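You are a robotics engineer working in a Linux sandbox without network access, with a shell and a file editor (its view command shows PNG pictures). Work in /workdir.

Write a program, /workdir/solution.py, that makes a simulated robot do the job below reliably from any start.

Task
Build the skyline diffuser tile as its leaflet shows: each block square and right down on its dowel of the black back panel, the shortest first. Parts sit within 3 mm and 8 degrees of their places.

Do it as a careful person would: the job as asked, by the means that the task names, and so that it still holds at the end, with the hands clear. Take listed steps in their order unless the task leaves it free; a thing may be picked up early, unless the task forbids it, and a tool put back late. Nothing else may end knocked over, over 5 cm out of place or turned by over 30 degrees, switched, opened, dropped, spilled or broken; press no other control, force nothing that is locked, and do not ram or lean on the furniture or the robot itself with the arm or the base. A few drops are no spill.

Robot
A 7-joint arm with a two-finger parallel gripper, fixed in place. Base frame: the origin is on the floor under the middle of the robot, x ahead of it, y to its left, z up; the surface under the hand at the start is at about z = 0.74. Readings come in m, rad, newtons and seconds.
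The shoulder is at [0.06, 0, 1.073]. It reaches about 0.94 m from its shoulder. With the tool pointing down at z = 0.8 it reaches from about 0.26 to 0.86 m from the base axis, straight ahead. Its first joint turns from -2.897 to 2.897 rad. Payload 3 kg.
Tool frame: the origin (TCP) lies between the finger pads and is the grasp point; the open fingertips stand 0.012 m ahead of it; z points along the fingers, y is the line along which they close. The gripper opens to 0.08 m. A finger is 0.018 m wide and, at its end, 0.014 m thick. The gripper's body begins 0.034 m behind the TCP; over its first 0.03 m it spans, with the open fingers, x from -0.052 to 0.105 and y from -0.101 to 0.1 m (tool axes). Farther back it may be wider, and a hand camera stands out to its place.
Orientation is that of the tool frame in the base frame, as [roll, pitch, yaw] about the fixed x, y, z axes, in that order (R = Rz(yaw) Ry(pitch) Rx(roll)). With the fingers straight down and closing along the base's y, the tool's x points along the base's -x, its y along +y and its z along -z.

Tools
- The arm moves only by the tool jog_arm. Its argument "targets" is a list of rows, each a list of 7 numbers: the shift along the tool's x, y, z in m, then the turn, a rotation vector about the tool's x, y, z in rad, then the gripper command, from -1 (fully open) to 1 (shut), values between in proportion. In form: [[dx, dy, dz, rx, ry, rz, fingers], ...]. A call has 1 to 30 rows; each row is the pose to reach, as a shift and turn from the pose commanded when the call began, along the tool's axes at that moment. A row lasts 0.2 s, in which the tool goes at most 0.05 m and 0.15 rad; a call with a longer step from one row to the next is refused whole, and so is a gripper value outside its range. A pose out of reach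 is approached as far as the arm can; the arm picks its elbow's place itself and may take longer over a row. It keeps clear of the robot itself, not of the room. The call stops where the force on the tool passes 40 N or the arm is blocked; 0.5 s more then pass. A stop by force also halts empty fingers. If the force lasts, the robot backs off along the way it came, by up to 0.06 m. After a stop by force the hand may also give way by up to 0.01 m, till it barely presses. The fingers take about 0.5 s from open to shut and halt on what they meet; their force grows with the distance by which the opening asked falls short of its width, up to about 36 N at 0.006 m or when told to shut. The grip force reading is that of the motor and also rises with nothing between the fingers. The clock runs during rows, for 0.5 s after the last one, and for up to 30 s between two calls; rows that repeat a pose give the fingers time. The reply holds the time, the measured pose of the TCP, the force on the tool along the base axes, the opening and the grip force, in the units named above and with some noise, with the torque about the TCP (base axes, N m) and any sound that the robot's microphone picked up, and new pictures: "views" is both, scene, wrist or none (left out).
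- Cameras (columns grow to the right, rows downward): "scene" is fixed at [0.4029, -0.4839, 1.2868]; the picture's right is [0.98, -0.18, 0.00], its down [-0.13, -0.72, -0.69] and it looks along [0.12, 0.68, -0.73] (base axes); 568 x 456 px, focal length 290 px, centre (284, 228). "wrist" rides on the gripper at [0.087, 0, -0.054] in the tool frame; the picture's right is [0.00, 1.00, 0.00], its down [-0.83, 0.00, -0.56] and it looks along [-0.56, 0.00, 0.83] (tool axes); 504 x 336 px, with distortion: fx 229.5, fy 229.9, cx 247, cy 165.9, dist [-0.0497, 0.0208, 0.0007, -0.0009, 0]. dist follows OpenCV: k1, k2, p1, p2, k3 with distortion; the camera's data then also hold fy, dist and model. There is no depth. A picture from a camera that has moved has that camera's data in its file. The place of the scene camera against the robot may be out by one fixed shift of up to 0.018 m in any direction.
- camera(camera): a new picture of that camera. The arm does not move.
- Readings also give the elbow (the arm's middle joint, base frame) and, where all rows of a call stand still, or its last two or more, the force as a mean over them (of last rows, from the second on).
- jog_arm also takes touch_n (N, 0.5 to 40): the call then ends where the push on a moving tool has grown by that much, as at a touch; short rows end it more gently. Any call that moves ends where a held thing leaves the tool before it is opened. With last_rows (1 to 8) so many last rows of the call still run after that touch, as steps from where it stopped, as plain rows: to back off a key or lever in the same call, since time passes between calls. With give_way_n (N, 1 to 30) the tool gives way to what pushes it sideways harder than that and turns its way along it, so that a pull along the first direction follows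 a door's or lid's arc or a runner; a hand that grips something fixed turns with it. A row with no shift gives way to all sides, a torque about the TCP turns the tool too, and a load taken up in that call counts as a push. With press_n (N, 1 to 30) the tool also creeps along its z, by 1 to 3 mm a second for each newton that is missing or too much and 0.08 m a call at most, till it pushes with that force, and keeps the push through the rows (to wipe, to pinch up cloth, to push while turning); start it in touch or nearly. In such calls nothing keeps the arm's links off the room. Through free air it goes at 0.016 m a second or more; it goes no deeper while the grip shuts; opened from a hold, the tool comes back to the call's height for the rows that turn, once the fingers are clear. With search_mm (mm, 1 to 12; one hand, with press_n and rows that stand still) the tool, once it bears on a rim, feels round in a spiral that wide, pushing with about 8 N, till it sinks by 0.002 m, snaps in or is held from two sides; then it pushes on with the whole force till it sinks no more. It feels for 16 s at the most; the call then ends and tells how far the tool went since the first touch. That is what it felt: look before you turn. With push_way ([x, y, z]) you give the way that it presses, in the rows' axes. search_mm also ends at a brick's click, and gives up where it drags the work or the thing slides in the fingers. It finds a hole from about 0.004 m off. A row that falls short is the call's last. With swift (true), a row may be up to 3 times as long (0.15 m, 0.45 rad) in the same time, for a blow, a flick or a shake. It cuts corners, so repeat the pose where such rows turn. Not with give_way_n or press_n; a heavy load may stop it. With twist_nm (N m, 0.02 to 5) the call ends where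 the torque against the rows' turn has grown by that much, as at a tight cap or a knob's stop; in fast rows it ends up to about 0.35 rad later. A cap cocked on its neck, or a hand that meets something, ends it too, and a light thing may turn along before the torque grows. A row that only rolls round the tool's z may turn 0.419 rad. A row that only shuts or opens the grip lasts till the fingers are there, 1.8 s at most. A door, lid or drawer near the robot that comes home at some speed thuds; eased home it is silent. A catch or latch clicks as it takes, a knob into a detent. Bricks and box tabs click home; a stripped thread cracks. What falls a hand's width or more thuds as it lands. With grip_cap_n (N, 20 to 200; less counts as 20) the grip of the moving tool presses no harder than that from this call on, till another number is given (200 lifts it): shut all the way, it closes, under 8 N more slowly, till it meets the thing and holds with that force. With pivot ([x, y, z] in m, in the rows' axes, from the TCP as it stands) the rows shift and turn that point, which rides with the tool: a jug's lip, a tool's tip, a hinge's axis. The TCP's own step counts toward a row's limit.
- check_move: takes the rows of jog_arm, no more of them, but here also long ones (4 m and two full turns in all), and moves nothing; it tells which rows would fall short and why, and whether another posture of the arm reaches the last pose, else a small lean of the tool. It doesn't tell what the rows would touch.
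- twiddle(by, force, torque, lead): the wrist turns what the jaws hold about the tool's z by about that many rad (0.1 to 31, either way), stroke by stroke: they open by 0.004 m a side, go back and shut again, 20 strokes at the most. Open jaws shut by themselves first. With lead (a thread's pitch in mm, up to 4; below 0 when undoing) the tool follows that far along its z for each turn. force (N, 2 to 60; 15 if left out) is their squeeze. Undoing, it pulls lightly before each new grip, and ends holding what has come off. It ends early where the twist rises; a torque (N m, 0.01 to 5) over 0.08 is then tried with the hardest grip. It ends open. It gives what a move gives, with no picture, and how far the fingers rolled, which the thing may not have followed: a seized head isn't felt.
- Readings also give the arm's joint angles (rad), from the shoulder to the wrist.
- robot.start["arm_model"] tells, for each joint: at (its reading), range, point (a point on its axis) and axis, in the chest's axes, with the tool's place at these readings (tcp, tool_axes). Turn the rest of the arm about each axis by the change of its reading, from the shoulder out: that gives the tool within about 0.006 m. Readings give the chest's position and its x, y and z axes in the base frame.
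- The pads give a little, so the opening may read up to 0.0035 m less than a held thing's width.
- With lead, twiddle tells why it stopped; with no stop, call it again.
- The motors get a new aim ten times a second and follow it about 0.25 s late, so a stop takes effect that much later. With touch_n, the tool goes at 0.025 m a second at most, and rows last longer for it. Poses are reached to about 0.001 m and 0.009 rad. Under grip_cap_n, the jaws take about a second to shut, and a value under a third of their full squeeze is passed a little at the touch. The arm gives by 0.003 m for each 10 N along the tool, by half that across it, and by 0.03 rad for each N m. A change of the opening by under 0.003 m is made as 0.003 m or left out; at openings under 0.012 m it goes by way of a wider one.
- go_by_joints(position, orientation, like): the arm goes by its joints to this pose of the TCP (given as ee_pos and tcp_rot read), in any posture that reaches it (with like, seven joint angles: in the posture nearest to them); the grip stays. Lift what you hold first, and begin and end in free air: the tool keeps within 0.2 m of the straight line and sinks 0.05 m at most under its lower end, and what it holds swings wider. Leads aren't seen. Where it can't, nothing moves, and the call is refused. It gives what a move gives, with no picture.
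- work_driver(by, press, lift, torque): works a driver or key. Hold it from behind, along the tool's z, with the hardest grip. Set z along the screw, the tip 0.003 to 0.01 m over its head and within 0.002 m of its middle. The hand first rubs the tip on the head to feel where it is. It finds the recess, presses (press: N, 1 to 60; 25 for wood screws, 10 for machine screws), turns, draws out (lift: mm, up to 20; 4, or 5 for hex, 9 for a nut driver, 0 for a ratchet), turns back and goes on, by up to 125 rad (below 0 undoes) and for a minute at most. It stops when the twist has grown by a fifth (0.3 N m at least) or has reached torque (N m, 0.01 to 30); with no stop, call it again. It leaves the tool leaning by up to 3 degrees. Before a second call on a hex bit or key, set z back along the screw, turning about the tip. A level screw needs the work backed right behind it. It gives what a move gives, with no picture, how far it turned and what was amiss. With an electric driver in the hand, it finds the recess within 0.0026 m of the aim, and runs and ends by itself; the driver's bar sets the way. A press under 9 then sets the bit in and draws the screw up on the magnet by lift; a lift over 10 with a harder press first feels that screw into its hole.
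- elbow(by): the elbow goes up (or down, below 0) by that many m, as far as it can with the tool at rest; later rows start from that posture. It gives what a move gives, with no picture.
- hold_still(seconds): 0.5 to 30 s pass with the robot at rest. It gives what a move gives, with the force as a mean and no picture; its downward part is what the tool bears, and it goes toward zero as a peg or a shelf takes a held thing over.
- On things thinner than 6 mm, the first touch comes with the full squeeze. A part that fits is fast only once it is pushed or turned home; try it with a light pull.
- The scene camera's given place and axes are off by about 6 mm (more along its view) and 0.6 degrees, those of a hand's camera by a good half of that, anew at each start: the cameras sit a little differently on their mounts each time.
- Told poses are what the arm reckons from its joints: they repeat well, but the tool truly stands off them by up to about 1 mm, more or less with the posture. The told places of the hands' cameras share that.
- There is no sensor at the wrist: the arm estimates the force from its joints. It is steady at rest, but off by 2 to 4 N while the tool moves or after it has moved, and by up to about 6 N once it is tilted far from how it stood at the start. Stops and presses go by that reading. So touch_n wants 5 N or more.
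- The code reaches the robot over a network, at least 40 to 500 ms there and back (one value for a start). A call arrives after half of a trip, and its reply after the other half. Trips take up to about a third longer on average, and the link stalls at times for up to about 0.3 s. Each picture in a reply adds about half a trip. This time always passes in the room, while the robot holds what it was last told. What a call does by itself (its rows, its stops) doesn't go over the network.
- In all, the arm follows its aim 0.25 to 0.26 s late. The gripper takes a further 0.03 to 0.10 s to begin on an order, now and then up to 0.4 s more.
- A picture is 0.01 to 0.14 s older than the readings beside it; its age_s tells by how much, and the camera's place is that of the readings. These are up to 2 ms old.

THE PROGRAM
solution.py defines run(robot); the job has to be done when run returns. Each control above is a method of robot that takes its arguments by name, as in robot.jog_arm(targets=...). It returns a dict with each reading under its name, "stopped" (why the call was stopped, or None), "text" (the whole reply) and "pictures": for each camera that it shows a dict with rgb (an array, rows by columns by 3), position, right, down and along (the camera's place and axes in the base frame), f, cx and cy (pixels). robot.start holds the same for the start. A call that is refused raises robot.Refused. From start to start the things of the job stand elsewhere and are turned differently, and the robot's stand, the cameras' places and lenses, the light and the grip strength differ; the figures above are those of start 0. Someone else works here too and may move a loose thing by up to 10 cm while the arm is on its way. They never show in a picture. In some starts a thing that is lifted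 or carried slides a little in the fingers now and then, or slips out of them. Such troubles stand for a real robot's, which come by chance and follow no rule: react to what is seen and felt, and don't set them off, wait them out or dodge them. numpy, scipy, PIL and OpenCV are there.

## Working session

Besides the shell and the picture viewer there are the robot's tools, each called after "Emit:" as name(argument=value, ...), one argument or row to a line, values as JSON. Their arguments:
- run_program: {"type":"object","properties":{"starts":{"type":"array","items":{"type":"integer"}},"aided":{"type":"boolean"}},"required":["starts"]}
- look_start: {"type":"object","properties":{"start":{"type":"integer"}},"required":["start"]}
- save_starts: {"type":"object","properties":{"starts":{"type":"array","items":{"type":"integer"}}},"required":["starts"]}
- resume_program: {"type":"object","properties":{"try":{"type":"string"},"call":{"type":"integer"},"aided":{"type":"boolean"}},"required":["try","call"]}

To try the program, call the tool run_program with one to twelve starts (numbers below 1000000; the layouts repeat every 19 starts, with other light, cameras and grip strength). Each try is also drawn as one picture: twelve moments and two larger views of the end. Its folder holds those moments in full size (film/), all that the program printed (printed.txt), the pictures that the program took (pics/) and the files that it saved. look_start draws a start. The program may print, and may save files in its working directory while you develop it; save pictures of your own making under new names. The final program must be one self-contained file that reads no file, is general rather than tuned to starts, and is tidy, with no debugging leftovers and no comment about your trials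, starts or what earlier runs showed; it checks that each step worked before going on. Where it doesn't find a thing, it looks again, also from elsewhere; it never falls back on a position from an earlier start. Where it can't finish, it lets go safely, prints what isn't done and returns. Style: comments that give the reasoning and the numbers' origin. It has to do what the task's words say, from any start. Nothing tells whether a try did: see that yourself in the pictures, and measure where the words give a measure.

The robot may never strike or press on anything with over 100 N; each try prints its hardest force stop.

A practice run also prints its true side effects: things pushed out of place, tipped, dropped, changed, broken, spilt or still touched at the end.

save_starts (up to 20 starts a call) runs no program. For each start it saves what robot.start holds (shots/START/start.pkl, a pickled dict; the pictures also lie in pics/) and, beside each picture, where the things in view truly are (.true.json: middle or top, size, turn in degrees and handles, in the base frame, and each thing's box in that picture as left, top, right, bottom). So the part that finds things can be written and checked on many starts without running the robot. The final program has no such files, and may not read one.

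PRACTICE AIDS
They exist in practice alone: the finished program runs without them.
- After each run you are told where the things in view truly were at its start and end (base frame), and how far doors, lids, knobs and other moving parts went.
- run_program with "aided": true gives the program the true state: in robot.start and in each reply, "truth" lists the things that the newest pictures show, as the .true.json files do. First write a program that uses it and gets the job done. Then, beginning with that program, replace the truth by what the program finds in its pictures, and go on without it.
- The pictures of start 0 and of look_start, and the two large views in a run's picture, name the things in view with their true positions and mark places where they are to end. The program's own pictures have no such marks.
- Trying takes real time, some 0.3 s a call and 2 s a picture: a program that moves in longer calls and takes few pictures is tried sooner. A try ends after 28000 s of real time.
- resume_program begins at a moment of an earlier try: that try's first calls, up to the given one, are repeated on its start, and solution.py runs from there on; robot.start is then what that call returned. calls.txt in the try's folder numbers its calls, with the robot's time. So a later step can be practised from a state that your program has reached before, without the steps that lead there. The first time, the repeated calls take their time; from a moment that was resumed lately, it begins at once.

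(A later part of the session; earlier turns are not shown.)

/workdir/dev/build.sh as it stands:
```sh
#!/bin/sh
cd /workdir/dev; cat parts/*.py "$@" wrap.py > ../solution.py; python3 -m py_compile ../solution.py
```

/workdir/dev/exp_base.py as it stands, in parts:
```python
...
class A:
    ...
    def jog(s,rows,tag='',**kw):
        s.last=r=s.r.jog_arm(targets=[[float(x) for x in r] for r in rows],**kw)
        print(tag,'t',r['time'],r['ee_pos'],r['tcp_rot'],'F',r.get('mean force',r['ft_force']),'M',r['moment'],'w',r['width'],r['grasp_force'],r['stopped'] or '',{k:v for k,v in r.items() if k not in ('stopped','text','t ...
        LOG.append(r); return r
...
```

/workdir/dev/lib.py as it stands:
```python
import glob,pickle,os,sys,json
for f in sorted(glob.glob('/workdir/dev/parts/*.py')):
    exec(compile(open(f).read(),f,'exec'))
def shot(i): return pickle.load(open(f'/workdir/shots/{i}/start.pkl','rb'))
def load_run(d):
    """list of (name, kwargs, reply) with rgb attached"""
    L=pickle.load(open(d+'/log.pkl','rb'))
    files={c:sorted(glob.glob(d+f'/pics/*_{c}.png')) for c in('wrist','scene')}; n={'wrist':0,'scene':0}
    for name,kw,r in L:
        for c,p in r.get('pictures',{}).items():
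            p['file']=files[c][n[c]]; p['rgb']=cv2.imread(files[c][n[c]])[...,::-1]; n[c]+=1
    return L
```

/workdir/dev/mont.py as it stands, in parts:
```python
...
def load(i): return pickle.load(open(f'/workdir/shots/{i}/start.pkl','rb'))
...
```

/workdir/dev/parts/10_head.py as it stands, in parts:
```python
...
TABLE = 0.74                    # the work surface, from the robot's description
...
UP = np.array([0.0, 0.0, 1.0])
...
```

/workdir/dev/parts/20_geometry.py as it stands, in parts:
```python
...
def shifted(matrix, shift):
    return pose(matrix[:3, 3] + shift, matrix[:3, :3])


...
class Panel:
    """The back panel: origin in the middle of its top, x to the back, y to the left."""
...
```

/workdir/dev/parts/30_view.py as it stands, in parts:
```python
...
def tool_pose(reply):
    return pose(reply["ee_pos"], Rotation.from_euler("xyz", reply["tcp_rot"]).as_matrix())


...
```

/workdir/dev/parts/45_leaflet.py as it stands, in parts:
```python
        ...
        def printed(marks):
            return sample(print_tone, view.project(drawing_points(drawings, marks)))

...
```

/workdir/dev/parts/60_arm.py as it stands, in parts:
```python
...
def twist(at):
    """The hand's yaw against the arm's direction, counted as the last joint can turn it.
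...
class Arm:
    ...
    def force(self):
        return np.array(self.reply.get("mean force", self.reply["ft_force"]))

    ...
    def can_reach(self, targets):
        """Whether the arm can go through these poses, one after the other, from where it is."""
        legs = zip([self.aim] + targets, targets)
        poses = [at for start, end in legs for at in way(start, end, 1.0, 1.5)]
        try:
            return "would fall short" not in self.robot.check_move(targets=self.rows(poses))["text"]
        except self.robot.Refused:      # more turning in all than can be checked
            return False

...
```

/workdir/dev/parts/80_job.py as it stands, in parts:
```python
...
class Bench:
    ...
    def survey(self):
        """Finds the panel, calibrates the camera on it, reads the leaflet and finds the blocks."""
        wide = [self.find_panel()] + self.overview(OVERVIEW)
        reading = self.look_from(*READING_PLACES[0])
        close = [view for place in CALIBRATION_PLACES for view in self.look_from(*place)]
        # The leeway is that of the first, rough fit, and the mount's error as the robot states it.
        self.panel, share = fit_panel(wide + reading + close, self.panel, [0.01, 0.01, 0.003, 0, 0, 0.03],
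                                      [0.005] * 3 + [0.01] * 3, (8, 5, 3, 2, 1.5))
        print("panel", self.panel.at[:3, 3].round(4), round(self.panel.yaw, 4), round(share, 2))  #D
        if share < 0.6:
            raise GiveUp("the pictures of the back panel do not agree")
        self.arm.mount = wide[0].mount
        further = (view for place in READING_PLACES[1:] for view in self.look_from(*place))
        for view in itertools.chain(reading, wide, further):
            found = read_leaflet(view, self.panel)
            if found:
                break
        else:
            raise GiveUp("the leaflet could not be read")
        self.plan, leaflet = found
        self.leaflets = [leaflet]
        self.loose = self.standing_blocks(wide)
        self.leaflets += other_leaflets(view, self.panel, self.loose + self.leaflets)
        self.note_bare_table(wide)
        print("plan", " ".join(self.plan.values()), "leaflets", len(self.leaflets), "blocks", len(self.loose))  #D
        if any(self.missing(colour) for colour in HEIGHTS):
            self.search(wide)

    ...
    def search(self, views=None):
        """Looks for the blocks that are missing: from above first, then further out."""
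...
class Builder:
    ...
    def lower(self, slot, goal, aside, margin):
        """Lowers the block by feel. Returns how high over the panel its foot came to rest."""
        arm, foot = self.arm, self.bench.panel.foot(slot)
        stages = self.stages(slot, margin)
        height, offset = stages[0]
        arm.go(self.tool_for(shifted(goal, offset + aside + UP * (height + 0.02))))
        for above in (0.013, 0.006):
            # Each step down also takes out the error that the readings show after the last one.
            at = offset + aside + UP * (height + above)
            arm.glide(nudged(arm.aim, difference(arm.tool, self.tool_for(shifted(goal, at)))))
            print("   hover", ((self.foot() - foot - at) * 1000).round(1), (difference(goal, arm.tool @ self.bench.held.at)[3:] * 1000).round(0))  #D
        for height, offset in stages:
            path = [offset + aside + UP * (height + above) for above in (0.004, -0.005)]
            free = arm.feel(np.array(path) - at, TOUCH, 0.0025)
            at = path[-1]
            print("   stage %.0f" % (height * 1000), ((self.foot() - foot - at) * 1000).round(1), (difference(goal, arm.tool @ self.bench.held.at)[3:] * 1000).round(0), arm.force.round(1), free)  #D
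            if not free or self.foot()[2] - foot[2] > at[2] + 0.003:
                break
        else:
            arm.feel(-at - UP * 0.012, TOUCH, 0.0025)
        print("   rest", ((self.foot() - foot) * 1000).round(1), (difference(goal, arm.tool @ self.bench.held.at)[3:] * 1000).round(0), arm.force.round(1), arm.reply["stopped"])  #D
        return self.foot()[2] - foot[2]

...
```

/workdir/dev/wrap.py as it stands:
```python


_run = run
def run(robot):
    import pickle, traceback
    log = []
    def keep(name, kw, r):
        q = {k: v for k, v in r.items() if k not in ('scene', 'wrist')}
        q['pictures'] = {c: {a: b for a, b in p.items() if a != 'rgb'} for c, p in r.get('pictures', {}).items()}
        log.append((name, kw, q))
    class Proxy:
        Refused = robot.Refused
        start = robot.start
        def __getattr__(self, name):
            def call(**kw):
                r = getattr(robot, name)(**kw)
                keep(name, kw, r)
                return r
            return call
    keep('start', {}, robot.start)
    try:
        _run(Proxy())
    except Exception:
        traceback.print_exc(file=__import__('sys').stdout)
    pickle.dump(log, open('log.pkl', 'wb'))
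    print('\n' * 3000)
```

View /workdir/runs/008_start19/film.png

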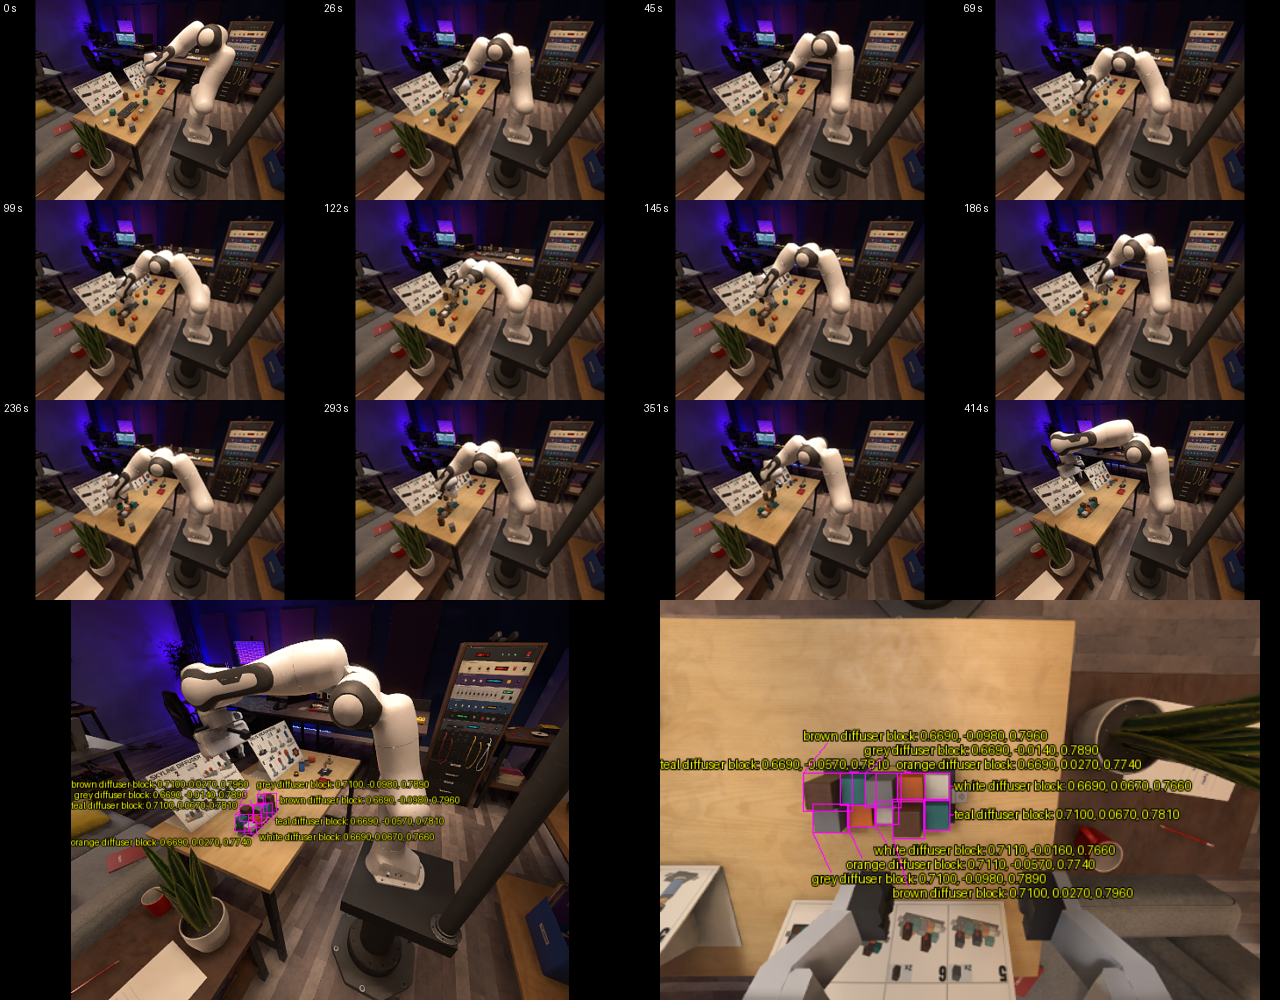

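```bash
cd /workdir/dev; python3 - <<'E'
p='/workdir/dev/parts/80_job.py'; s=open(p).read()
s=s.replace('''        self.arm.mount = wide[0].mount
''','''        self.arm.mount = wide[0].mount
        # Pictures from above tell the height to 2 mm only, so the stated one is kept if they allow it.
        excess = self.table - TABLE
        if abs(excess) < 0.004:
            self.panel = Panel(shifted(self.panel.at, -UP * excess))
''')
s=s.replace(''', arm.force.round(1), arm.reply["stopped"])  #D''',''', arm.force.round(1), bool(arm.reply["stopped"]))  #D''')
open(p,'w').write(s)
E
./build.sh
```

```text
(no output)
```

Emit:
run_program(
  starts=[20,21,22,23,26,28,31,37],
  aided=true,
)

```text
start 20: the program ran to its end; ended at 461 s after 291 calls; force stops 0; side effects: none; picture: runs/009_start20/film.png
truly, at the start (base frame, m): white diffuser block middle [0.618, 0.236, 0.754], turned 72.0 degrees; white diffuser block middle [0.38, -0.104, 0.754], turned -16.0 degrees; orange diffuser block middle [0.54, -0.351, 0.762], turned 112.0 degrees; orange diffuser block middle [0.418, 0.071, 0.762], turned -112.0 degrees; teal diffuser block middle [0.693, 0.172, 0.769], turned -64.0 degrees; teal diffuser block middle [0.459, -0.228, 0.769], turned -39.0 degrees; grey diffuser block middle [0.635, -0.278, 0.777], turned 134.0 degrees; grey diffuser block middle [0.503, 0.168, 0.777], turned -61.0 degrees; brown diffuser block middle [0.701, -0.14, 0.784], turned -39.0 degrees; brown diffuser block middle [0.404, 0.174, 0.784], turned -114.0 degrees
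truly, at the end (base frame, m): white diffuser block middle [0.561, -0.015, 0.766], turned 0.0 degrees; white diffuser block middle [0.52, 0.067, 0.766], turned 90.0 degrees; orange diffuser block middle [0.561, -0.056, 0.774], turned 0.0 degrees; orange diffuser block middle [0.519, 0.026, 0.774], turned 90.0 degrees; teal diffuser block middle [0.561, 0.067, 0.781], turned 0.0 degrees; teal diffuser block middle [0.519, -0.056, 0.781], turned 0.0 degrees; grey diffuser block middle [0.52, -0.015, 0.789], turned 89.0 degrees; grey diffuser block middle [0.56, -0.097, 0.789], turned -90.0 degrees; brown diffuser block middle [0.56, 0.026, 0.796], turned 0.0 degrees; brown diffuser block middle [0.519, -0.097, 0.796], turned -180.0 degrees

start 21: the program ran to its end; ended at 615 s after 347 calls; force stops 0; side effects: none; picture: runs/009_start21/film.png
truly, at the start (base frame, m): white diffuser block middle [0.298, 0.552, 0.754], turned -120.0 degrees; white diffuser block middle [0.391, 0.29, 0.754], turned -2.0 degrees; orange diffuser block middle [0.671, 0.141, 0.762], turned -19.0 degrees; orange diffuser block middle [0.287, 0.289, 0.762], turned 130.0 degrees; teal diffuser block middle [0.401, 0.605, 0.769], turned -90.0 degrees; teal diffuser block middle [0.423, 0.201, 0.769], turned -49.0 degrees; grey diffuser block middle [0.67, 0.354, 0.777], turned -17.0 degrees; grey diffuser block middle [0.205, 0.3, 0.777], turned -65.0 degrees; brown diffuser block middle [0.601, 0.414, 0.784], turned 150.0 degrees; brown diffuser block middle [0.312, 0.383, 0.784], turned 32.0 degrees
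truly, at the end (base frame, m): white diffuser block middle [0.298, 0.552, 0.754], turned -120.0 degrees; white diffuser block middle [0.391, 0.29, 0.754], turned -2.0 degrees; orange diffuser block middle [0.287, 0.289, 0.762], turned 130.0 degrees; teal diffuser block middle [0.401, 0.605, 0.769], turned -90.0 degrees; teal diffuser block middle [0.423, 0.201, 0.769], turned -49.0 degrees; grey diffuser block middle [0.205, 0.3, 0.777], turned -65.0 degrees; brown diffuser block middle [0.312, 0.383, 0.784], turned 32.0 degrees; diffuser leaflet middle [0.703, 0.584, 0.873], turned -44.0 degrees; snake plant middle [0.035, 0.658, 0.8], turned -135.0 degrees; mug middle [0.219, 0.841, 0.597], turned -95.0 degrees

start 22: the program ran to its end; ended at 756 s after 418 calls; force stops 0; side effects: none; picture: runs/009_start22/film.png
truly, at the start (base frame, m): white diffuser block middle [0.566, 0.321, 0.754], turned 24.0 degrees; white diffuser block middle [0.438, 0.16, 0.754], turned 101.0 degrees; orange diffuser block middle [0.483, -0.061, 0.762], turned 172.0 degrees; orange diffuser block middle [0.375, 0.137, 0.762], turned -85.0 degrees; teal diffuser block middle [0.65, 0.366, 0.769], turned -65.0 degrees; teal diffuser block middle [0.461, 0.022, 0.769], turned -108.0 degrees; grey diffuser block middle [0.65, -0.072, 0.777], turned -95.0 degrees; grey diffuser block middle [0.354, 0.218, 0.777], turned -36.0 degrees; brown diffuser block middle [0.556, -0.061, 0.784], turned 97.0 degrees; brown diffuser block middle [0.382, 0.338, 0.784], turned 148.0 degrees
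truly, at the end (base frame, m): white diffuser block middle [0.519, 0.216, 0.766], turned 90.0 degrees; white diffuser block middle [0.561, 0.134, 0.766], turned -180.0 degrees; orange diffuser block middle [0.561, 0.093, 0.774], turned -90.0 degrees; orange diffuser block middle [0.519, 0.175, 0.774], turned -90.0 degrees; teal diffuser block middle [0.519, 0.094, 0.781], turned -90.0 degrees; teal diffuser block middle [0.56, 0.216, 0.781], turned -90.0 degrees; grey diffuser block middle [0.52, 0.134, 0.789], turned 0.0 degrees; grey diffuser block middle [0.561, 0.052, 0.789], turned 0.0 degrees; brown diffuser block middle [0.56, 0.176, 0.796], turned 90.0 degrees; brown diffuser block middle [0.519, 0.053, 0.796], turned 90.0 degrees

start 23: the program ran to its end; ended at 892 s after 579 calls; force stops 0; side effects: none; picture: runs/009_start23/film.png
truly, at the start (base frame, m): white diffuser block middle [0.63, 0.247, 0.754], turned 1.0 degrees; white diffuser block middle [0.432, 0.099, 0.754], turned -88.0 degrees; orange diffuser block middle [0.712, -0.107, 0.762], turned -12.0 degrees; orange diffuser block middle [0.413, 0.176, 0.762], turned -112.0 degrees; teal diffuser block middle [0.712, 0.176, 0.769], turned -30.0 degrees; teal diffuser block middle [0.44, -0.062, 0.769], turned -97.0 degrees; grey diffuser block middle [0.537, -0.14, 0.777], turned -70.0 degrees; grey diffuser block middle [0.359, 0.107, 0.777], turned -102.0 degrees; brown diffuser block middle [0.668, -0.039, 0.784], turned -104.0 degrees; brown diffuser block middle [0.508, 0.228, 0.784], turned 52.0 degrees; red scrap tray middle [0.38, -0.355, 0.752], turned -90.0 degrees; microphone capsule middle [0.59, -0.395, 0.753], turned -90.0 degrees
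truly, at the end (base frame, m): white diffuser block middle [0.519, 0.166, 0.766], turned 90.0 degrees; white diffuser block middle [0.561, 0.086, 0.766], turned -180.0 degrees; orange diffuser block middle [0.561, 0.045, 0.774], turned -180.0 degrees; orange diffuser block middle [0.519, 0.125, 0.774], turned -90.0 degrees; teal diffuser block middle [0.56, 0.168, 0.781], turned 0.0 degrees; teal diffuser block middle [0.519, 0.043, 0.781], turned -90.0 degrees; grey diffuser block middle [0.537, -0.14, 0.777], turned -70.0 degrees; grey diffuser block middle [0.519, 0.084, 0.789], turned 0.0 degrees; brown diffuser block middle [0.668, -0.039, 0.784], turned -104.0 degrees; brown diffuser block middle [0.449, 0.335, 0.784], turned 45.0 degrees; microphone capsule middle [0.59, -0.395, 0.753], turned -90.0 degrees; red scrap tray middle [0.38, -0.355, 0.752], turned -90.0 degrees; microphone leaflet middle [0.779, -0.465, 0.873], turned -90.0 degrees; diffuser leaflet middle [0.86, 0.147, 0.873], turned -91.0 degrees

start 26: the program ran to its end; ended at 158 s after 102 calls; force stops 0; side effects: none; picture: runs/009_start26/film.png
truly, at the start (base frame, m): white diffuser block middle [0.361, 0.801, 0.754], turned -63.0 degrees; white diffuser block middle [0.378, 0.438, 0.754], turned 113.0 degrees; orange diffuser block middle [0.521, 0.343, 0.762], turned -7.0 degrees; orange diffuser block middle [0.293, 0.469, 0.762], turned -31.0 degrees; teal diffuser block middle [0.357, 0.692, 0.769], turned 129.0 degrees; teal diffuser block middle [0.374, 0.329, 0.769], turned 44.0 degrees; grey diffuser block middle [0.65, 0.297, 0.777], turned 18.0 degrees; grey diffuser block middle [0.16, 0.483, 0.777], turned -152.0 degrees; brown diffuser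 block middle [0.566, 0.493, 0.784], turned -33.0 degrees; brown diffuser block middle [0.256, 0.579, 0.784], turned 46.0 degrees; red scrap tray middle [0.626, 0.124, 0.752], turned -45.0 degrees
truly, at the end (base frame, m): white diffuser block middle [0.403, 0.682, 0.76], turned 95.0 degrees; white diffuser block middle [0.355, 0.591, 0.766], turned 135.0 degrees; orange diffuser block middle [0.521, 0.343, 0.762], turned -7.0 degrees; orange diffuser block middle [0.293, 0.469, 0.762], turned -31.0 degrees; teal diffuser block middle [0.526, 0.193, 0.769], turned 135.0 degrees; grey diffuser block middle [0.65, 0.297, 0.777], turned 18.0 degrees; grey diffuser block middle [0.16, 0.483, 0.777], turned -152.0 degrees; brown diffuser block middle [0.566, 0.493, 0.784], turned -33.0 degrees; brown diffuser block middle [0.256, 0.579, 0.784], turned 46.0 degrees; diffuser leaflet middle [0.625, 0.647, 0.873], turned -42.0 degrees

start 28: the program ran to its end; ended at 63 s after 41 calls; force stops 0; side effects: none; picture: runs/009_start28/film.png
truly, at the start (base frame, m): white diffuser block middle [0.242, 0.727, 0.754], turned 57.0 degrees; white diffuser block middle [0.315, 0.44, 0.754], turned -40.0 degrees; orange diffuser block middle [0.536, 0.313, 0.762], turned 46.0 degrees; orange diffuser block middle [0.26, 0.404, 0.762], turned 132.0 degrees; teal diffuser block middle [0.327, 0.766, 0.769], turned -59.0 degrees; teal diffuser block middle [0.322, 0.356, 0.769], turned -35.0 degrees; grey diffuser block middle [0.579, 0.246, 0.777], turned -117.0 degrees; grey diffuser block middle [0.175, 0.567, 0.777], turned -71.0 degrees; brown diffuser block middle [0.533, 0.524, 0.784], turned 58.0 degrees; brown diffuser block middle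 [0.213, 0.643, 0.784], turned 141.0 degrees
truly, at the end (base frame, m): white diffuser block middle [0.242, 0.727, 0.754], turned 57.0 degrees; white diffuser block middle [0.372, 0.393, 0.754], turned -37.0 degrees; orange diffuser block middle [0.26, 0.404, 0.762], turned 132.0 degrees; teal diffuser block middle [0.327, 0.766, 0.769], turned -59.0 degrees; teal diffuser block middle [0.322, 0.356, 0.769], turned -35.0 degrees; grey diffuser block middle [0.175, 0.567, 0.777], turned -71.0 degrees; brown diffuser block middle [0.533, 0.524, 0.784], turned 58.0 degrees; brown diffuser block middle [0.213, 0.643, 0.784], turned 141.0 degrees; diffuser leaflet middle [0.531, 0.821, 0.873], turned -45.0 degrees

start 31: the program ran to its end; ended at 756 s after 533 calls; force stops 0; side effects: none; picture: runs/009_start31/film.png
truly, at the start (base frame, m): white diffuser block middle [0.582, 0.291, 0.754], turned 153.0 degrees; white diffuser block middle [0.415, 0.07, 0.754], turned -95.0 degrees; orange diffuser block middle [0.549, -0.189, 0.762], turned 178.0 degrees; orange diffuser block middle [0.434, 0.151, 0.762], turned -118.0 degrees; teal diffuser block middle [0.671, 0.243, 0.769], turned -75.0 degrees; teal diffuser block middle [0.339, -0.083, 0.769], turned -147.0 degrees; grey diffuser block middle [0.545, -0.314, 0.777], turned -40.0 degrees; grey diffuser block middle [0.32, 0.191, 0.777], turned -57.0 degrees; brown diffuser block middle [0.692, -0.123, 0.784], turned 14.0 degrees; brown diffuser block middle [0.506, 0.217, 0.784], turned 43.0 degrees; snake plant middle [0.44, 0.49, 0.8], turned 180.0 degrees
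truly, at the end (base frame, m): white diffuser block middle [0.561, 0.034, 0.766], turned -90.0 degrees; white diffuser block middle [0.52, 0.117, 0.766], turned -90.0 degrees; orange diffuser block middle [0.561, -0.007, 0.774], turned -180.0 degrees; orange diffuser block middle [0.519, 0.075, 0.774], turned 0.0 degrees; teal diffuser block middle [0.519, -0.006, 0.781], turned -90.0 degrees; teal diffuser block middle [0.339, -0.083, 0.769], turned -147.0 degrees; grey diffuser block middle [0.545, -0.314, 0.777], turned -40.0 degrees; grey diffuser block middle [0.32, 0.191, 0.777], turned -57.0 degrees; brown diffuser block middle [0.692, -0.123, 0.784], turned 14.0 degrees; brown diffuser block middle [0.419, 0.284, 0.784], turned 45.0 degrees; red scrap tray middle [0.38, -0.405, 0.752], turned -90.0 degrees; microphone capsule middle [0.59, -0.445, 0.753], turned -90.0 degrees

start 37: the program ran to its end; ended at 1516 s after 898 calls; force stops 0; side effects: none; picture: runs/009_start37/film.png
truly, at the start (base frame, m): white diffuser block middle [0.569, 0.242, 0.754], turned -120.0 degrees; white diffuser block middle [0.313, 0.028, 0.754], turned 61.0 degrees; orange diffuser block middle [0.62, -0.309, 0.762], turned -90.0 degrees; orange diffuser block middle [0.4, 0.051, 0.762], turned 20.0 degrees; teal diffuser block middle [0.66, 0.197, 0.769], turned -60.0 degrees; teal diffuser block middle [0.461, -0.127, 0.769], turned 131.0 degrees; grey diffuser block middle [0.681, -0.241, 0.777], turned 3.0 degrees; grey diffuser block middle [0.324, 0.137, 0.777], turned -123.0 degrees; brown diffuser block middle [0.626, -0.153, 0.784], turned -115.0 degrees; brown diffuser block middle [0.432, 0.19, 0.784], turned -34.0 degrees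; red scrap tray middle [0.38, -0.405, 0.752], turned -90.0 degrees; microphone capsule middle [0.59, -0.445, 0.753], turned -90.0 degrees; microphone sleeve middle [0.59, -0.525, 0.77], turned -90.0 degrees
truly, at the end (base frame, m): white diffuser block middle [0.519, 0.116, 0.766], turned -90.0 degrees; white diffuser block middle [0.561, 0.034, 0.766], turned 90.0 degrees; orange diffuser block middle [0.561, -0.006, 0.774], turned 0.0 degrees; orange diffuser block middle [0.52, 0.075, 0.774], turned 0.0 degrees; teal diffuser block middle [0.561, 0.116, 0.781], turned 0.0 degrees; teal diffuser block middle [0.519, -0.006, 0.781], turned -180.0 degrees; grey diffuser block middle [0.56, -0.047, 0.789], turned 0.0 degrees; grey diffuser block middle [0.52, 0.034, 0.789], turned -90.0 degrees; brown diffuser block middle [0.519, -0.047, 0.796], turned -90.0 degrees; brown diffuser block middle [0.432, 0.19, 0.784], turned -34.0 degrees; diffuser leaflet middle [0.81, 0.026, 0.873], turned -89.0 degrees; snake plant middle [0.44, 0.49, 0.8], turned 180.0 degrees
```

```bash
cd /workdir; cat > dev/brief.sh <<'E'
#!/bin/sh
grep -v '^$' $1/printed.txt | grep -v -E '^   (hover|stage)|^  (standing|at grip|width|sight|held|seated)|^   rest|^  File|^    [a-z~^].*[a-z_]\(|^    *[~^]' | cut -c1-150 | uniq -c | sed 's/^ *1 //'
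E
chmod +x dev/brief.sh; for s in 21 28 26; do echo == $s; dev/brief.sh runs/009_start$s | head -42; done
```

```text
== 21
panel [0.4278 0.4064 0.7533] 0.7879 0.99
plan white orange grey teal brown teal brown white orange grey leaflets 2 blocks 10
move white cost 6.2 lean 0 twist -7 169 [-0.01   0.     0.015] 0.068 []
the white block is not where it was; looking again
  examine white [0.298 0.551 0.756] 4
    rated [np.float64(0.59), np.float64(0.02), np.float64(0.07)]
move white cost 6.3 lean 0 twist -6 169 [-0.01   0.     0.015] 0.068 []
the white block is not where it was; looking again
  examine white [0.298 0.551 0.756] 4
    rated [np.float64(0.55), np.float64(0.02), np.float64(0.05)]
move white cost 6.3 lean 0 twist -6 169 [-0.01   0.     0.015] 0.068 []
the white block is not where it was; looking again
  examine white [0.298 0.551 0.756] 4
    rated [np.float64(0.53), np.float64(0.02), np.float64(0.07)]
move white cost 6.3 lean 0 twist -6 169 [-0.01   0.     0.015] 0.068 []
the white block is not where it was; looking again
  examine white [0.298 0.551 0.755] 4
    rated [np.float64(0.55), np.float64(0.02), np.float64(0.07)]
move white cost 6.3 lean 0 twist -6 169 [-0.01   0.     0.015] 0.068 []
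the white block is not where it was; looking again
  examine white [0.298 0.551 0.755] 4
    rated [np.float64(0.57), np.float64(0.02), np.float64(0.07), np.float64(0.03)]
move white cost 6.3 lean 0 twist -6 169 [-0.01   0.     0.015] 0.068 []
the white block is not where it was; looking again
  examine white [0.298 0.552 0.755] 4
    rated [np.float64(0.56), np.float64(0.03), np.float64(0.06), np.float64(0.03)]
move white cost 6.3 lean 0 twist -6 169 [-0.01   0.     0.015] 0.068 []
the white block is not where it was; looking again
  examine white [0.298 0.551 0.755] 4
    rated [np.float64(0.55), np.float64(0.02), np.float64(0.06), np.float64(0.03)]
move white cost 6.3 lean 0 twist -6 169 [-0.01   0.     0.015] 0.068 []
the white block is not where it was; looking again
  examine white [0.298 0.551 0.756] 4
    rated [np.float64(0.56), np.float64(0.02), np.float64(0.06), np.float64(0.02)]
move white cost 6.3 lean 0 twist -6 169 [-0.01   0.     0.015] 0.068 []
the white block is not where it was; looking again
  examine white [0.298 0.551 0.756] 4
    rated [np.float64(0.56), np.float64(0.02), np.float64(0.07), np.float64(0.02)]
move white cost 6.3 lean 0 twist -6 169 [-0.01   0.     0.015] 0.068 []
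the white block is not where it was; looking again
  examine white [0.298 0.551 0.756] 4
    rated [np.float64(0.54), np.float64(0.02), np.float64(0.06), np.float64(0.01)]
== 28
panel [0.3573 0.548  0.7534] 0.7849 0.99
plan white orange grey teal brown teal brown white orange grey leaflets 2 blocks 10
move white cost 5.9 lean 10 twist 171 67 [ 0.01  -0.     0.015] 0.068 []
the white block is not where it was; looking again
Traceback (most recent call last):
<run_path>.Setback: the white block is not where it was
During handling of the above exception, another exception occurred:
Traceback (most recent call last):
ValueError: need at least one array to concatenate
== 26
panel [0.4282 0.5494 0.7539] 0.787 0.95
plan white orange grey teal brown teal brown white orange grey leaflets 2 blocks 10
move white cost 4.1 lean 0 twist -32 -18 [0.    0.    0.015] 0.068 []
move white cost 24.8 lean 30 twist -44 -11 [-0.01   0.     0.015] 0.068 ['teal']
move teal cost 2.1 lean 0 twist -28 22 [0.    0.    0.019] 0.068 []
move white cost 8.8 lean 30 twist -44 -11 [-0.01   0.     0.015] 0.068 []
the block slipped out of the fingers; looking again
  examine white [0.402 0.673 0.76 ] 4
    rated [np.float64(0.11), np.float64(0.1), np.float64(0.25), np.float64(0.43)]
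no way was found to take a white block; looking again
Traceback (most recent call last):
<run_path>.Setback: no way was found to take a white block
During handling of the above exception, another exception occurred:
Traceback (most recent call last):
ValueError: need at least one array to concatenate
```

```bash
cd /workdir; for s in 20 22 23 31 37; do echo == $s; dev/brief.sh runs/009_start$s | grep -v -E 'rated|^plan|^panel' | awk '!s[$0]++' | head -24; done; grep -h -B3 'not where' runs/009_start{20,21,22,23,28,31,37}/printed.txt | grep sight | awk '!s[substr($0,length($0)-32,9)]++' | head -20
```

```text
== 20
move white cost 3.0 lean 0 twist 2 82 [0.    0.    0.015] 0.068 []
move white cost 3.4 lean 0 twist -41 -88 [0.    0.    0.015] 0.068 []
move orange cost 1.4 lean 0 twist 57 -93 [0.    0.    0.011] 0.068 []
move orange cost 1.1 lean 0 twist 58 -84 [0.    0.    0.011] 0.068 []
move teal cost 0.5 lean 0 twist -9 7 [0.    0.    0.019] 0.068 []
move teal cost 0.7 lean 10 twist 11 -8 [0.    0.    0.019] 0.068 []
the teal block is not where it was; looking again
  examine teal [0.643 0.138 0.769] 4
move teal cost 0.9 lean 0 twist 9 82 [0.    0.    0.019] 0.068 []
move grey cost 0.9 lean 0 twist -20 -88 [0.    0.    0.026] 0.068 []
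move grey cost 0.8 lean 0 twist 8 11 [0.    0.    0.026] 0.068 []
move brown cost 0.7 lean 0 twist 40 12 [0.    0.    0.034] 0.068 []
move brown cost 1.4 lean 10 twist -27 -3 [0.    0.    0.034] 0.068 []
== 22
move white cost 2.9 lean 0 twist -9 65 [0.    0.    0.015] 0.068 []
move white cost 4.7 lean 10 twist -12 74 [0.01  0.    0.015] 0.068 []
move orange cost 1.7 lean 10 twist 72 69 [0.    0.    0.011] 0.068 []
  NOT SEATED?
move orange cost 17.3 lean 0 twist 1 79 [0.    0.    0.011] 0.068 ['brown']
move brown cost 0.9 lean 0 twist 14 -18 [0.    0.    0.034] 0.068 []
move orange cost 1.3 lean 0 twist 1 79 [0.    0.    0.011] 0.068 []
move teal cost 0.5 lean 0 twist -5 -12 [0.    0.    0.019] 0.068 []
move teal cost 0.5 lean 0 twist -21 -23 [0.    0.    0.019] 0.068 []
move grey cost 0.7 lean 0 twist 1 74 [0.    0.    0.026] 0.068 []
the hand touched something on its way down; looking again
  gone grey [ 0.653 -0.072  0.777] 0.01 0.15 2.0
  examine grey [ 0.674 -0.017  0.777] 4
move grey cost 0.7 lean 0 twist -4 74 [0.    0.    0.026] 0.068 []
move grey cost 0.6 lean 0 twist 18 -6 [0.    0.    0.026] 0.068 []
the grey block is not where it was; looking again
  examine grey [0.356 0.219 0.778] 4
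move grey cost 0.8 lean 0 twist 17 84 [0.    0.    0.026] 0.068 []
  gone grey [0.356 0.219 0.777] 0.2 1.0 1.0
a block near the hand has been moved; looking again
  examine grey [0.356 0.219 0.777] 4
  examine grey [0.356 0.218 0.778] 4
move brown cost 0.6 lean 0 twist 10 -7 [0.    0.    0.034] 0.068 []
move brown cost 0.6 lean 0 twist -18 -19 [0.    0.    0.034] 0.068 []
== 23
  examine brown [ 0.894 -0.286  0.76 ] 0
  examine brown [0.261 0.311 0.76 ] 4
  examine brown [ 0.765 -0.088  0.76 ] 1
  examine brown [ 0.852 -0.259  0.76 ] 2
  examine brown [ 0.668 -0.04   0.785] 4
move white cost 20.3 lean 0 twist 157 70 [0.    0.    0.015] 0.068 ['brown']
move brown cost 0.8 lean 0 twist 26 4 [0.    0.    0.034] 0.068 []
move white cost 3.2 lean 0 twist -23 70 [0.    0.    0.015] 0.068 []
move white cost 6.6 lean 0 twist 167 81 [ 0.01  -0.     0.015] 0.052 []
move orange cost 1.8 lean 10 twist 41 75 [0.    0.    0.011] 0.068 []
move orange cost 6.6 lean 20 twist 89 -96 [-0.01   0.     0.022] 0.068 []
move teal cost 0.5 lean 0 twist 2 -5 [0.    0.    0.019] 0.068 []
move teal cost 2.2 lean 20 twist -45 -18 [0.    0.    0.019] 0.068 []
move grey cost 0.8 lean 0 twist -32 80 [0.    0.    0.026] 0.068 []
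move grey cost 0.7 lean 0 twist 36 -0 [0.    0.    0.026] 0.068 []
the grey block is not where it was; looking again
  examine grey [ 0.537 -0.141  0.775] 4
move grey cost 0.7 lean 0 twist 37 -0 [0.    0.    0.026] 0.068 []
  examine grey [ 0.537 -0.141  0.776] 4
  examine grey [ 0.538 -0.141  0.775] 4
  examine grey [ 0.538 -0.141  0.776] 4
Traceback (most recent call last):
<run_path>.GiveUp: a grey block could not be set
== 31
move white cost 3.2 lean 0 twist 74 76 [0.    0.    0.015] 0.068 []
move white cost 19.2 lean 0 twist -55 86 [0.    0.    0.015] 0.068 ['brown']
move brown cost 1.4 lean 0 twist 19 7 [0.    0.    0.034] 0.068 []
move white cost 3.2 lean 0 twist -55 86 [0.    0.    0.015] 0.068 []
move orange cost 1.7 lean 10 twist -50 81 [0.    0.    0.011] 0.068 []
move orange cost 1.9 lean 10 twist 109 91 [0.    0.    0.011] 0.068 []
move teal cost 0.5 lean 0 twist -6 1 [0.    0.    0.019] 0.068 []
move teal cost 0.5 lean 0 twist -40 -13 [0.    0.    0.019] 0.068 []
the fingers did not close on the teal block; looking again
  examine teal [ 0.34  -0.084  0.769] 4
move teal cost 0.7 lean 10 twist 50 -13 [0.    0.    0.019] 0.068 []
  examine teal [ 0.34  -0.084  0.768] 4
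Traceback (most recent call last):
<run_path>.GiveUp: a teal block could not be set
== 37
move white cost 3.7 lean 0 twist -55 -14 [0.    0.    0.015] 0.068 []
move white cost 5.0 lean 10 twist 53 85 [0.01  0.    0.015] 0.068 []
the white block is not where it was; looking again
  examine white [0.313 0.028 0.756] 4
move white cost 4.8 lean 10 twist 53 85 [0.01  0.    0.015] 0.068 []
move orange cost 1.5 lean 0 twist 101 81 [0.    0.    0.011] 0.068 []
move orange cost 2.5 lean 20 twist 30 91 [0.    0.    0.011] 0.068 []
move teal cost 0.5 lean 0 twist -32 1 [0.    0.    0.019] 0.068 []
move teal cost 1.9 lean 20 twist 11 -13 [0.    0.    0.019] 0.068 []
the hand touched something on its way down; looking again
  gone teal [0.661 0.197 0.769] 0.01 0.13 2.0
  examine teal [0.642 0.262 0.77 ] 4
move teal cost 1.2 lean 0 twist 10 77 [0.    0.    0.019] 0.068 []
move grey cost 0.9 lean 0 twist 29 86 [0.    0.    0.026] 0.068 []
move grey cost 3.2 lean 10 twist 24 5 [0.    0.    0.038] 0.068 []
the grey block is not where it was; looking again
  examine grey [ 0.681 -0.242  0.779] 4
move grey cost 3.1 lean 10 twist 24 5 [0.    0.    0.038] 0.068 []
  examine grey [ 0.682 -0.242  0.778] 4
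  examine grey [ 0.681 -0.243  0.778] 4
  examine grey [ 0.682 -0.243  0.778] 4
move brown cost 0.6 lean 0 twist -11 6 [0.    0.    0.034] 0.068 []
move brown cost 0.6 lean 0 twist 29 -9 [0.    0.    0.034] 0.068 []
the brown block is not where it was; looking again
  sight [ 0.4 -0.6 -0.6 -6.6] score 0.91 share 0.98 shown 1.00
    self.sight(block, (5, 3, 2))  #D
  File "solution.py", line 1236, in sight
```

```bash
cd /workdir; for s in 20 21 22 23 28 31 37; do echo == $s; grep -v '^$' runs/009_start$s/printed.txt | grep -B3 -E 'not where|not close|NOT SE' | grep -v -E 'rated|examine|^--' | cut -c1-110 | head -9; done; grep -v '^$' runs/009_start37/printed.txt | tail -22 | head -6;  grep -v '^$' runs/009_start28/printed.txt | tail -14; wc -l solution.py
```

```text
== 20
  sight [ 0.4 -0.6 -0.6 -6.6] score 0.91 share 0.98 shown 1.00
  at grip [-0.3  0.1 -0.1 -3.8  4.3 -3.8]
  sight [ 2.5  0.6 -0.3 -8. ] score 0.06 share 0.13 shown 1.00
the teal block is not where it was; looking again
== 21
  sight [-0.   0.4 -1.7  7. ] score 0.60 share 0.95 shown 1.00
  at grip [-0.2  0.5 -0.3  2.5  0.4 -5.1]
  sight [ 0.6  0.9 -0.4 -1.6] score 0.25 share 0.76 shown 1.00
the white block is not where it was; looking again
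  sight [  0.7   0.4  -1.2 -12.9] score 0.59 share 0.87 shown 1.00
  at grip [ 0.1 -0.1  0.3 -1.9  0.6  1.4]
  sight [ 0.2  0.8  0.7 -0.6] score 0.22 share 0.86 shown 1.00
the white block is not where it was; looking again
  sight [ 0.5  0.8 -1.2 -0.9] score 0.59 share 0.95 shown 1.00
== 22
   stage 14 [-0.1  0.8 -0.4] [-0. -5. -2.] [0.8 3.7 2.1] True
   rest [-0.3  0.7  1.9] [ 1. -4. -4.] [0.3 1.  0.8] True
  seated (0, 1) [-1.2 -0.9  3.9  3.4] score 0.41 share 0.72
  NOT SEATED?
  seated (0, 2) [ 0.2 -0.2  1.3 -2.8] score 0.21 share 0.97
move grey cost 0.6 lean 0 twist 18 -6 [0.    0.    0.026] 0.068 []
  sight [ 0.8  0.8 -1.   7.8] score 0.17 share 0.97 shown 1.00
the grey block is not where it was; looking again
  sight [ 0.7  0.5 -1.8 15.2] score 0.25 share 1.00 shown 1.00
== 23
  sight [ 0.8  1.2  0.5 -0.5] score 0.24 share 1.00 shown 1.00
  at grip [ 0.4  0.2 -0.3 -0.2 -4.3  1.3]
  sight [0.1 0.3 1.8 5.1] score 0.06 share 0.94 shown 1.00
the grey block is not where it was; looking again
  sight [ 1.2 -0.4 -1.1 -5.9] score 0.23 share 1.00 shown 1.00
  at grip [-0.3 -0.6  0.3  3.2 -4.2 -0.8]
  sight [0.5 0.6 0.9 1.3] score 0.06 share 0.87 shown 1.00
the grey block is not where it was; looking again
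  sight [  1.3  -0.1  -1.1 -14.4] score 0.23 share 1.00 shown 1.00
== 28
  sight [-0.8 -1.4 -0.9 -2.4] score 0.54 share 0.98 shown 1.00
  at grip [-0.   0.4  0.1 -3.4 -1.8 -1.6]
  sight [-3.6 -0.9  0.  27.2] score 0.03 share 0.22 shown 1.00
the white block is not where it was; looking again
    self.sight(block, (5, 3, 2))  #D
    ~~~~~~~~~~^^^^^^^^^^^^^^^^^^
  File "solution.py", line 1236, in sight
    raise Setback(f"the {block.colour} block is not where it was")
<run_path>.Setback: the white block is not where it was
== 31
  at grip [-0.4 -0.3 25.9  0.8  2.4 -1.1]
  sight [ 0.5 -0.2  1.  -0.3] score 0.59 share 1.00 shown 1.00
  width 0.0000 28.8
the fingers did not close on the teal block; looking again
  at grip [  2.4  -1.9 103.4  -5.7  10.2 125.5]
  sight [ 0.2  0.1 -0.6  0.7] score 0.73 share 0.98 shown 1.00
  width 0.0000 28.0
the fingers did not close on the teal block; looking again
  at grip [  2.6  -2.6 105.3  -5.2   4.3 125.5]
== 37
  seated (0, 0) [ 0.1 -0.4  1.6 -8. ] score 0.72 share 1.00
move white cost 5.0 lean 10 twist 53 85 [0.01  0.    0.015] 0.068 []
  sight [ 0.4  0.5 -0.8 15.2] score 0.23 share 0.84 shown 1.00
the white block is not where it was; looking again
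  sight [ 0.6 -0.1 -0.6 11.6] score 0.30 share 0.94 shown 1.00
  at grip [ 0.  -0.7 -0.3 -1.8  3.4  1.5]
  sight [ 0.4 -0.3  0.9 -1.4] score 0.09 share 0.89 shown 1.00
the grey block is not where it was; looking again
  sight [ 1.1  0.3 -1.1 11.1] score 0.28 share 0.92 shown 1.00
the brown block is not where it was; looking again
  standing brown [0.433 0.189 0.786] 0.65
  examine brown [0.433 0.189 0.786] 4
    rated [np.float64(0.6), np.float64(0.0), np.float64(0.03), np.float64(0.01)]
move brown cost 0.8 lean 0 twist 28 81 [0.    0.    0.034] 0.068 []
  sight [ 0.4  1.  -1.4 25.7] score 0.71 share 1.00 shown 1.00
    ~~~~~~~~~~~~^^
  File "solution.py", line 1125, in search
    self.forget_moved(views)
    ~~~~~~~~~~~~~~~~~^^^^^^^
  File "solution.py", line 1116, in forget_moved
    fitted, share = fit_block(views, masks, block, [0.002, 0.002, 0.001, 0, 0, 0.03])
                    ~~~~~~~~~^^^^^^^^^^^^^^^^^^^^^^^^^^^^^^^^^^^^^^^^^^^^^^^^^^^^^^^^
  File "solution.py", line 696, in fit_block
    rows, offsets, weights = (np.concatenate(part) for part in (rows, offsets, weights))
    ^^^^^^^^^^^^^^^^^^^^^^
  File "solution.py", line 696, in <genexpr>
    rows, offsets, weights = (np.concatenate(part) for part in (rows, offsets, weights))
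                              ~~~~~~~~~~~~~~^^^^^^
ValueError: need at least one array to concatenate
1461 solution.py
```

```bash
cd /workdir/dev; cat > t13.py <<'E'
from lib import *
np.set_printoptions(suppress=True,linewidth=200)
for s in (31,28,26,37):
    L=pickle.load(open(f'/workdir/runs/009_start{s}/log.pkl','rb')); n=0
    print('==',s)
    for i,(name,kw,r) in enumerate(L):
        if name=='jog_arm': last=r
        t=r.get('text','')
        if (name=='check_move' and 'short' in t) or (name=='jog_arm' and 'short' in t):
            n+=1
            if n<=2 or i>len(L)-3: print(i,name,t[:420].replace('\n',' | '),'\n   ',np.round(last['ee_pos'],3),np.round(last['joint angles'],2), r.get('stopped'))
    print(n,'in all')
print([ (j['range']) for j in shot(0)['arm_model']['joints']] if 'joints' in shot(0)['arm_model'] else shot(0)['arm_model'])
E
python3 t13.py
```

```text
== 31
83 check_move would fall short: row 4, 5, 6, 7 (row 4: joint 7 at its end (1 is at the shoulder); short by 0.003 m and 0.593 rad; another posture of the arm reaches the last pose) 
    [0.561 0.035 0.852] [ 0.39  0.27 -0.3   2.39  0.12  0.49 -1.57] None
84 check_move would fall short: row 4, 5, 6, 7 (row 4: joint 7 at its end (1 is at the shoulder); short by 0.003 m and 0.593 rad; another posture of the arm reaches the last pose) 
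    [0.561 0.035 0.852] [ 0.39  0.27 -0.3   2.39  0.12  0.49 -1.57] None
85 in all
== 28
29 check_move would fall short: row 7 (row 7: joint 2, 7 at its end (1 is at the shoulder); short by 0.089 m and 0.035 rad; another posture of the arm reaches the last pose) 
    [0.383 0.515 0.892] [ 0.96  0.41  0.05  2.   -0.03  0.72 -1.32] None
40 check_move would fall short: row 4 (row 4: joint 2, 7 at its end (1 is at the shoulder); short by 0.011 m and 1.414 rad; another posture of the arm reaches the last pose) 
    [0.321 0.447 0.89 ] [ 0.71  0.28  0.32  2.2  -0.08  0.86 -2.93] None
41 check_move would fall short: row 4 (row 4: joint 2, 7 at its end (1 is at the shoulder); short by 0.013 m and 1.728 rad; another posture of the arm reaches the last pose) 
    [0.321 0.447 0.89 ] [ 0.71  0.28  0.32  2.2  -0.08  0.86 -2.93] None
3 in all
== 26
101 check_move would fall short: row 4 (row 4: joint 2, 7 at its end (1 is at the shoulder); short by 0.012 m and 1.588 rad; another posture of the arm reaches the last pose) 
    [0.414 0.691 0.906] [ 0.57  0.92  0.72  1.42 -0.84  0.79 -2.56] None
102 check_move would fall short: row 4 (row 4: joint 2, 7 at its end (1 is at the shoulder); short by 0.02 m and 1.955 rad; another posture of the arm reaches the last pose) 
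    [0.414 0.691 0.906] [ 0.57  0.92  0.72  1.42 -0.84  0.79 -2.56] None
2 in all
== 37
29 check_move would fall short: row 1, 3 (row 1: joint 4 at its end (1 is at the shoulder); short by 0.008 m and 0.017 rad; another posture of the arm reaches the last pose) 
    [ 0.541 -0.005  0.894] [ 0.45  0.12 -0.45  2.46  0.1   0.58 -1.65] None
50 check_move would fall short: row 2, 4 (row 2: joint 4 at its end (1 is at the shoulder); short by 0.009 m and 0.052 rad; another posture of the arm reaches the last pose) 
    [0.519 0.117 0.852] [ 0.83  0.23 -0.54  2.49  0.26  0.45  0.07] None
47 in all
{'at': [0.21171, -0.15813, -0.33947, 2.39424, -0.06789, 0.89972, -0.08203], 'range': [[-2.86234, 2.86234], [-1.72788, 1.72788], [-2.86234, 2.86234], [0.10472, 3.03687], [-2.86234, 2.86234], [-0.57596, 3.12414], [-3.64774, 2.07694]], 'point': [[0.06, 0.0, 0.0], [0.06, 0.0, 0.0], [0.0114, -0.0105, 0.3121], [0.0923, -0.0212, 0.3243], [0.4422, -0.0555, 0.1492], [0.4422, -0.0555, 0.1492], [0.5296, -0.0627, 0.042]], 'axis': [[0.0, 0.0, 1.0], [-0.2102, 0.9777, 0.0], [-0.1539, -0.0331, 0.9875], [0.1233, 0.991, 0.0524], [0.7792, -0.064, -0.6235], [0.0814, 0.9967, -0.0006], [-0.0022, -0.0004, -1.0]], 'slides': [False, False, False, False, False, False, False], 'tcp': [0.5294, -0.0627, -0.058], 'tool_axes': [[-1.0, -0.0005, 0.0022], [-0.0005, 1.0, -0.0004], [-0.0022, -0.0004, -1.0]]}
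```

```bash
cd /workdir/dev; cat > t13.py <<'E'
from lib import *
np.set_printoptions(suppress=True,linewidth=200)
import collections,re
L=pickle.load(open(f'/workdir/runs/009_start31/log.pkl','rb'))
n=0
for i,(name,kw,r) in enumerate(L):
    if name=='jog_arm' and abs(r['ee_pos'][0]-0.34)<0.01 and abs(r['ee_pos'][1]+0.083)<0.01:
        n+=1
        if n in(1,2,3): print(i,len(kw['targets']),kw.get('touch_n'),r['text'][:700].replace('\n',' | '),'\n')
C=collections.Counter()
J=[]
for d in glob.glob('/workdir/runs/009_*'):
    L=pickle.load(open(d+'/log.pkl','rb'))
    for i,(name,kw,r) in enumerate(L):
        if name=='check_move':
            m=re.search(r'row \d+: ([^;(]*)',r['text']); C[m.group(1) if m else r['text'][:30]]+=1
        if name=='jog_arm':
            C['stop:'+re.sub(r'\d+','',str(r['stopped']))[:70]]+=1
            J.append(np.r_[r['joint angles'],twist(tool_pose(r))])
for k,v in C.most_common(): print(v,k)
J=np.array(J); print(J.min(0).round(2),J.max(0).round(2)); e=J[:,6]+J[:,7]; print(np.percentile(e,[0,5,50,95,100]).round(2))
E
python3 t13.py
```

```text
160 15 None time: 251.4 | ee_pos: [0.3395, -0.0841, 0.8896] | tcp_rot: [3.138, -0.003, 2.146] | ft_force: [0.7, 0.6, 0.7] | mean force: [0.71, 0.62, 0.66] | moment: [-0.06, -0.01, -0.09] | width: 0.068 | grasp_force: 0.0 | joint angles: [0.19, -0.475, -0.654, 3.035, -0.541, 0.562, 1.058] | elbow: [-0.015, -0.0661, 1.3839] | joints allow a turn about the tool's z of: [1.047, -2.967] | chest position: [0.0001, 0.0, 1.0729] | chest axes: [[1.0, 0.0, 0.0], [0.0, 1.0, 0.0], [0.0, 0.0, 1.0]] 

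162 3 None time: 253.0 | ee_pos: [0.3404, -0.0846, 0.8853] | tcp_rot: [3.138, -0.003, 2.146] | ft_force: [-0.8, -0.5, 0.7] | mean force: [-0.57, -0.45, 0.71] | moment: [0.03, -0.13, -0.06] | width: 0.068 | grasp_force: 0.0 | joint angles: [0.197, -0.449, -0.661, 3.033, -0.538, 0.538, 1.056] | elbow: [-0.007, -0.0651, 1.3861] | joints allow a turn about the tool's z of: [1.047, -2.967] | chest position: [0.0001, 0.0, 1.0729] | chest axes: [[1.0, 0.0, 0.0], [0.0, 1.0, 0.0], [0.0, 0.0, 1.0]] 

163 4 10 time: 256.7 | ee_pos: [0.3396, -0.0849, 0.8131] | tcp_rot: [-3.14, -0.002, 2.15] | ft_force: [-1.0, 1.6, -0.5] | moment: [-0.11, -0.08, 0.12] | width: 0.068 | grasp_force: 0.0 | joint angles: [0.73, -0.044, -1.121, 3.033, -0.302, 0.136, 0.901] | elbow: [0.1259, -0.0412, 1.3901] | out of reach, approached as far as the arm can: row 3 (row 3: joint 4 at its end (1 is at the shoulder); short by 0.026 m and 0.0 rad) | joints allow a turn about the tool's z of: [1.222, -1.92] | chest position: [0.0001, 0.0, 1.0729] | chest axes: [[1.0, 0.0, 0.0], [0.0, 1.0, 0.0], [0.0, 0.0, 1.0]] 

1775 stop:None
531 every row is in reach
49 stop:stopped in row : the force on the tool changed by as much as was asked
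40 joint 2, 7 at its end 
28 the arm would meet the robot's body
25 joint 4 at its end 
19 joint 7 at its end 
19 joint 2, 4 at its end 
8 joint 3, 7 at its end 
2 joint 4, 7 at its end 
1 stop:stopped in row : the held thing left the tool; the commanded pose is n
1 joint 1, 3, 7 at its end 
[-2.71 -1.69 -2.52  0.77 -1.43 -0.06 -3.63 -1.92] [2.8  1.35 2.46 3.04 1.7  1.9  2.01 3.03]
[-1.08 -0.61  0.08  0.69  0.88]
```

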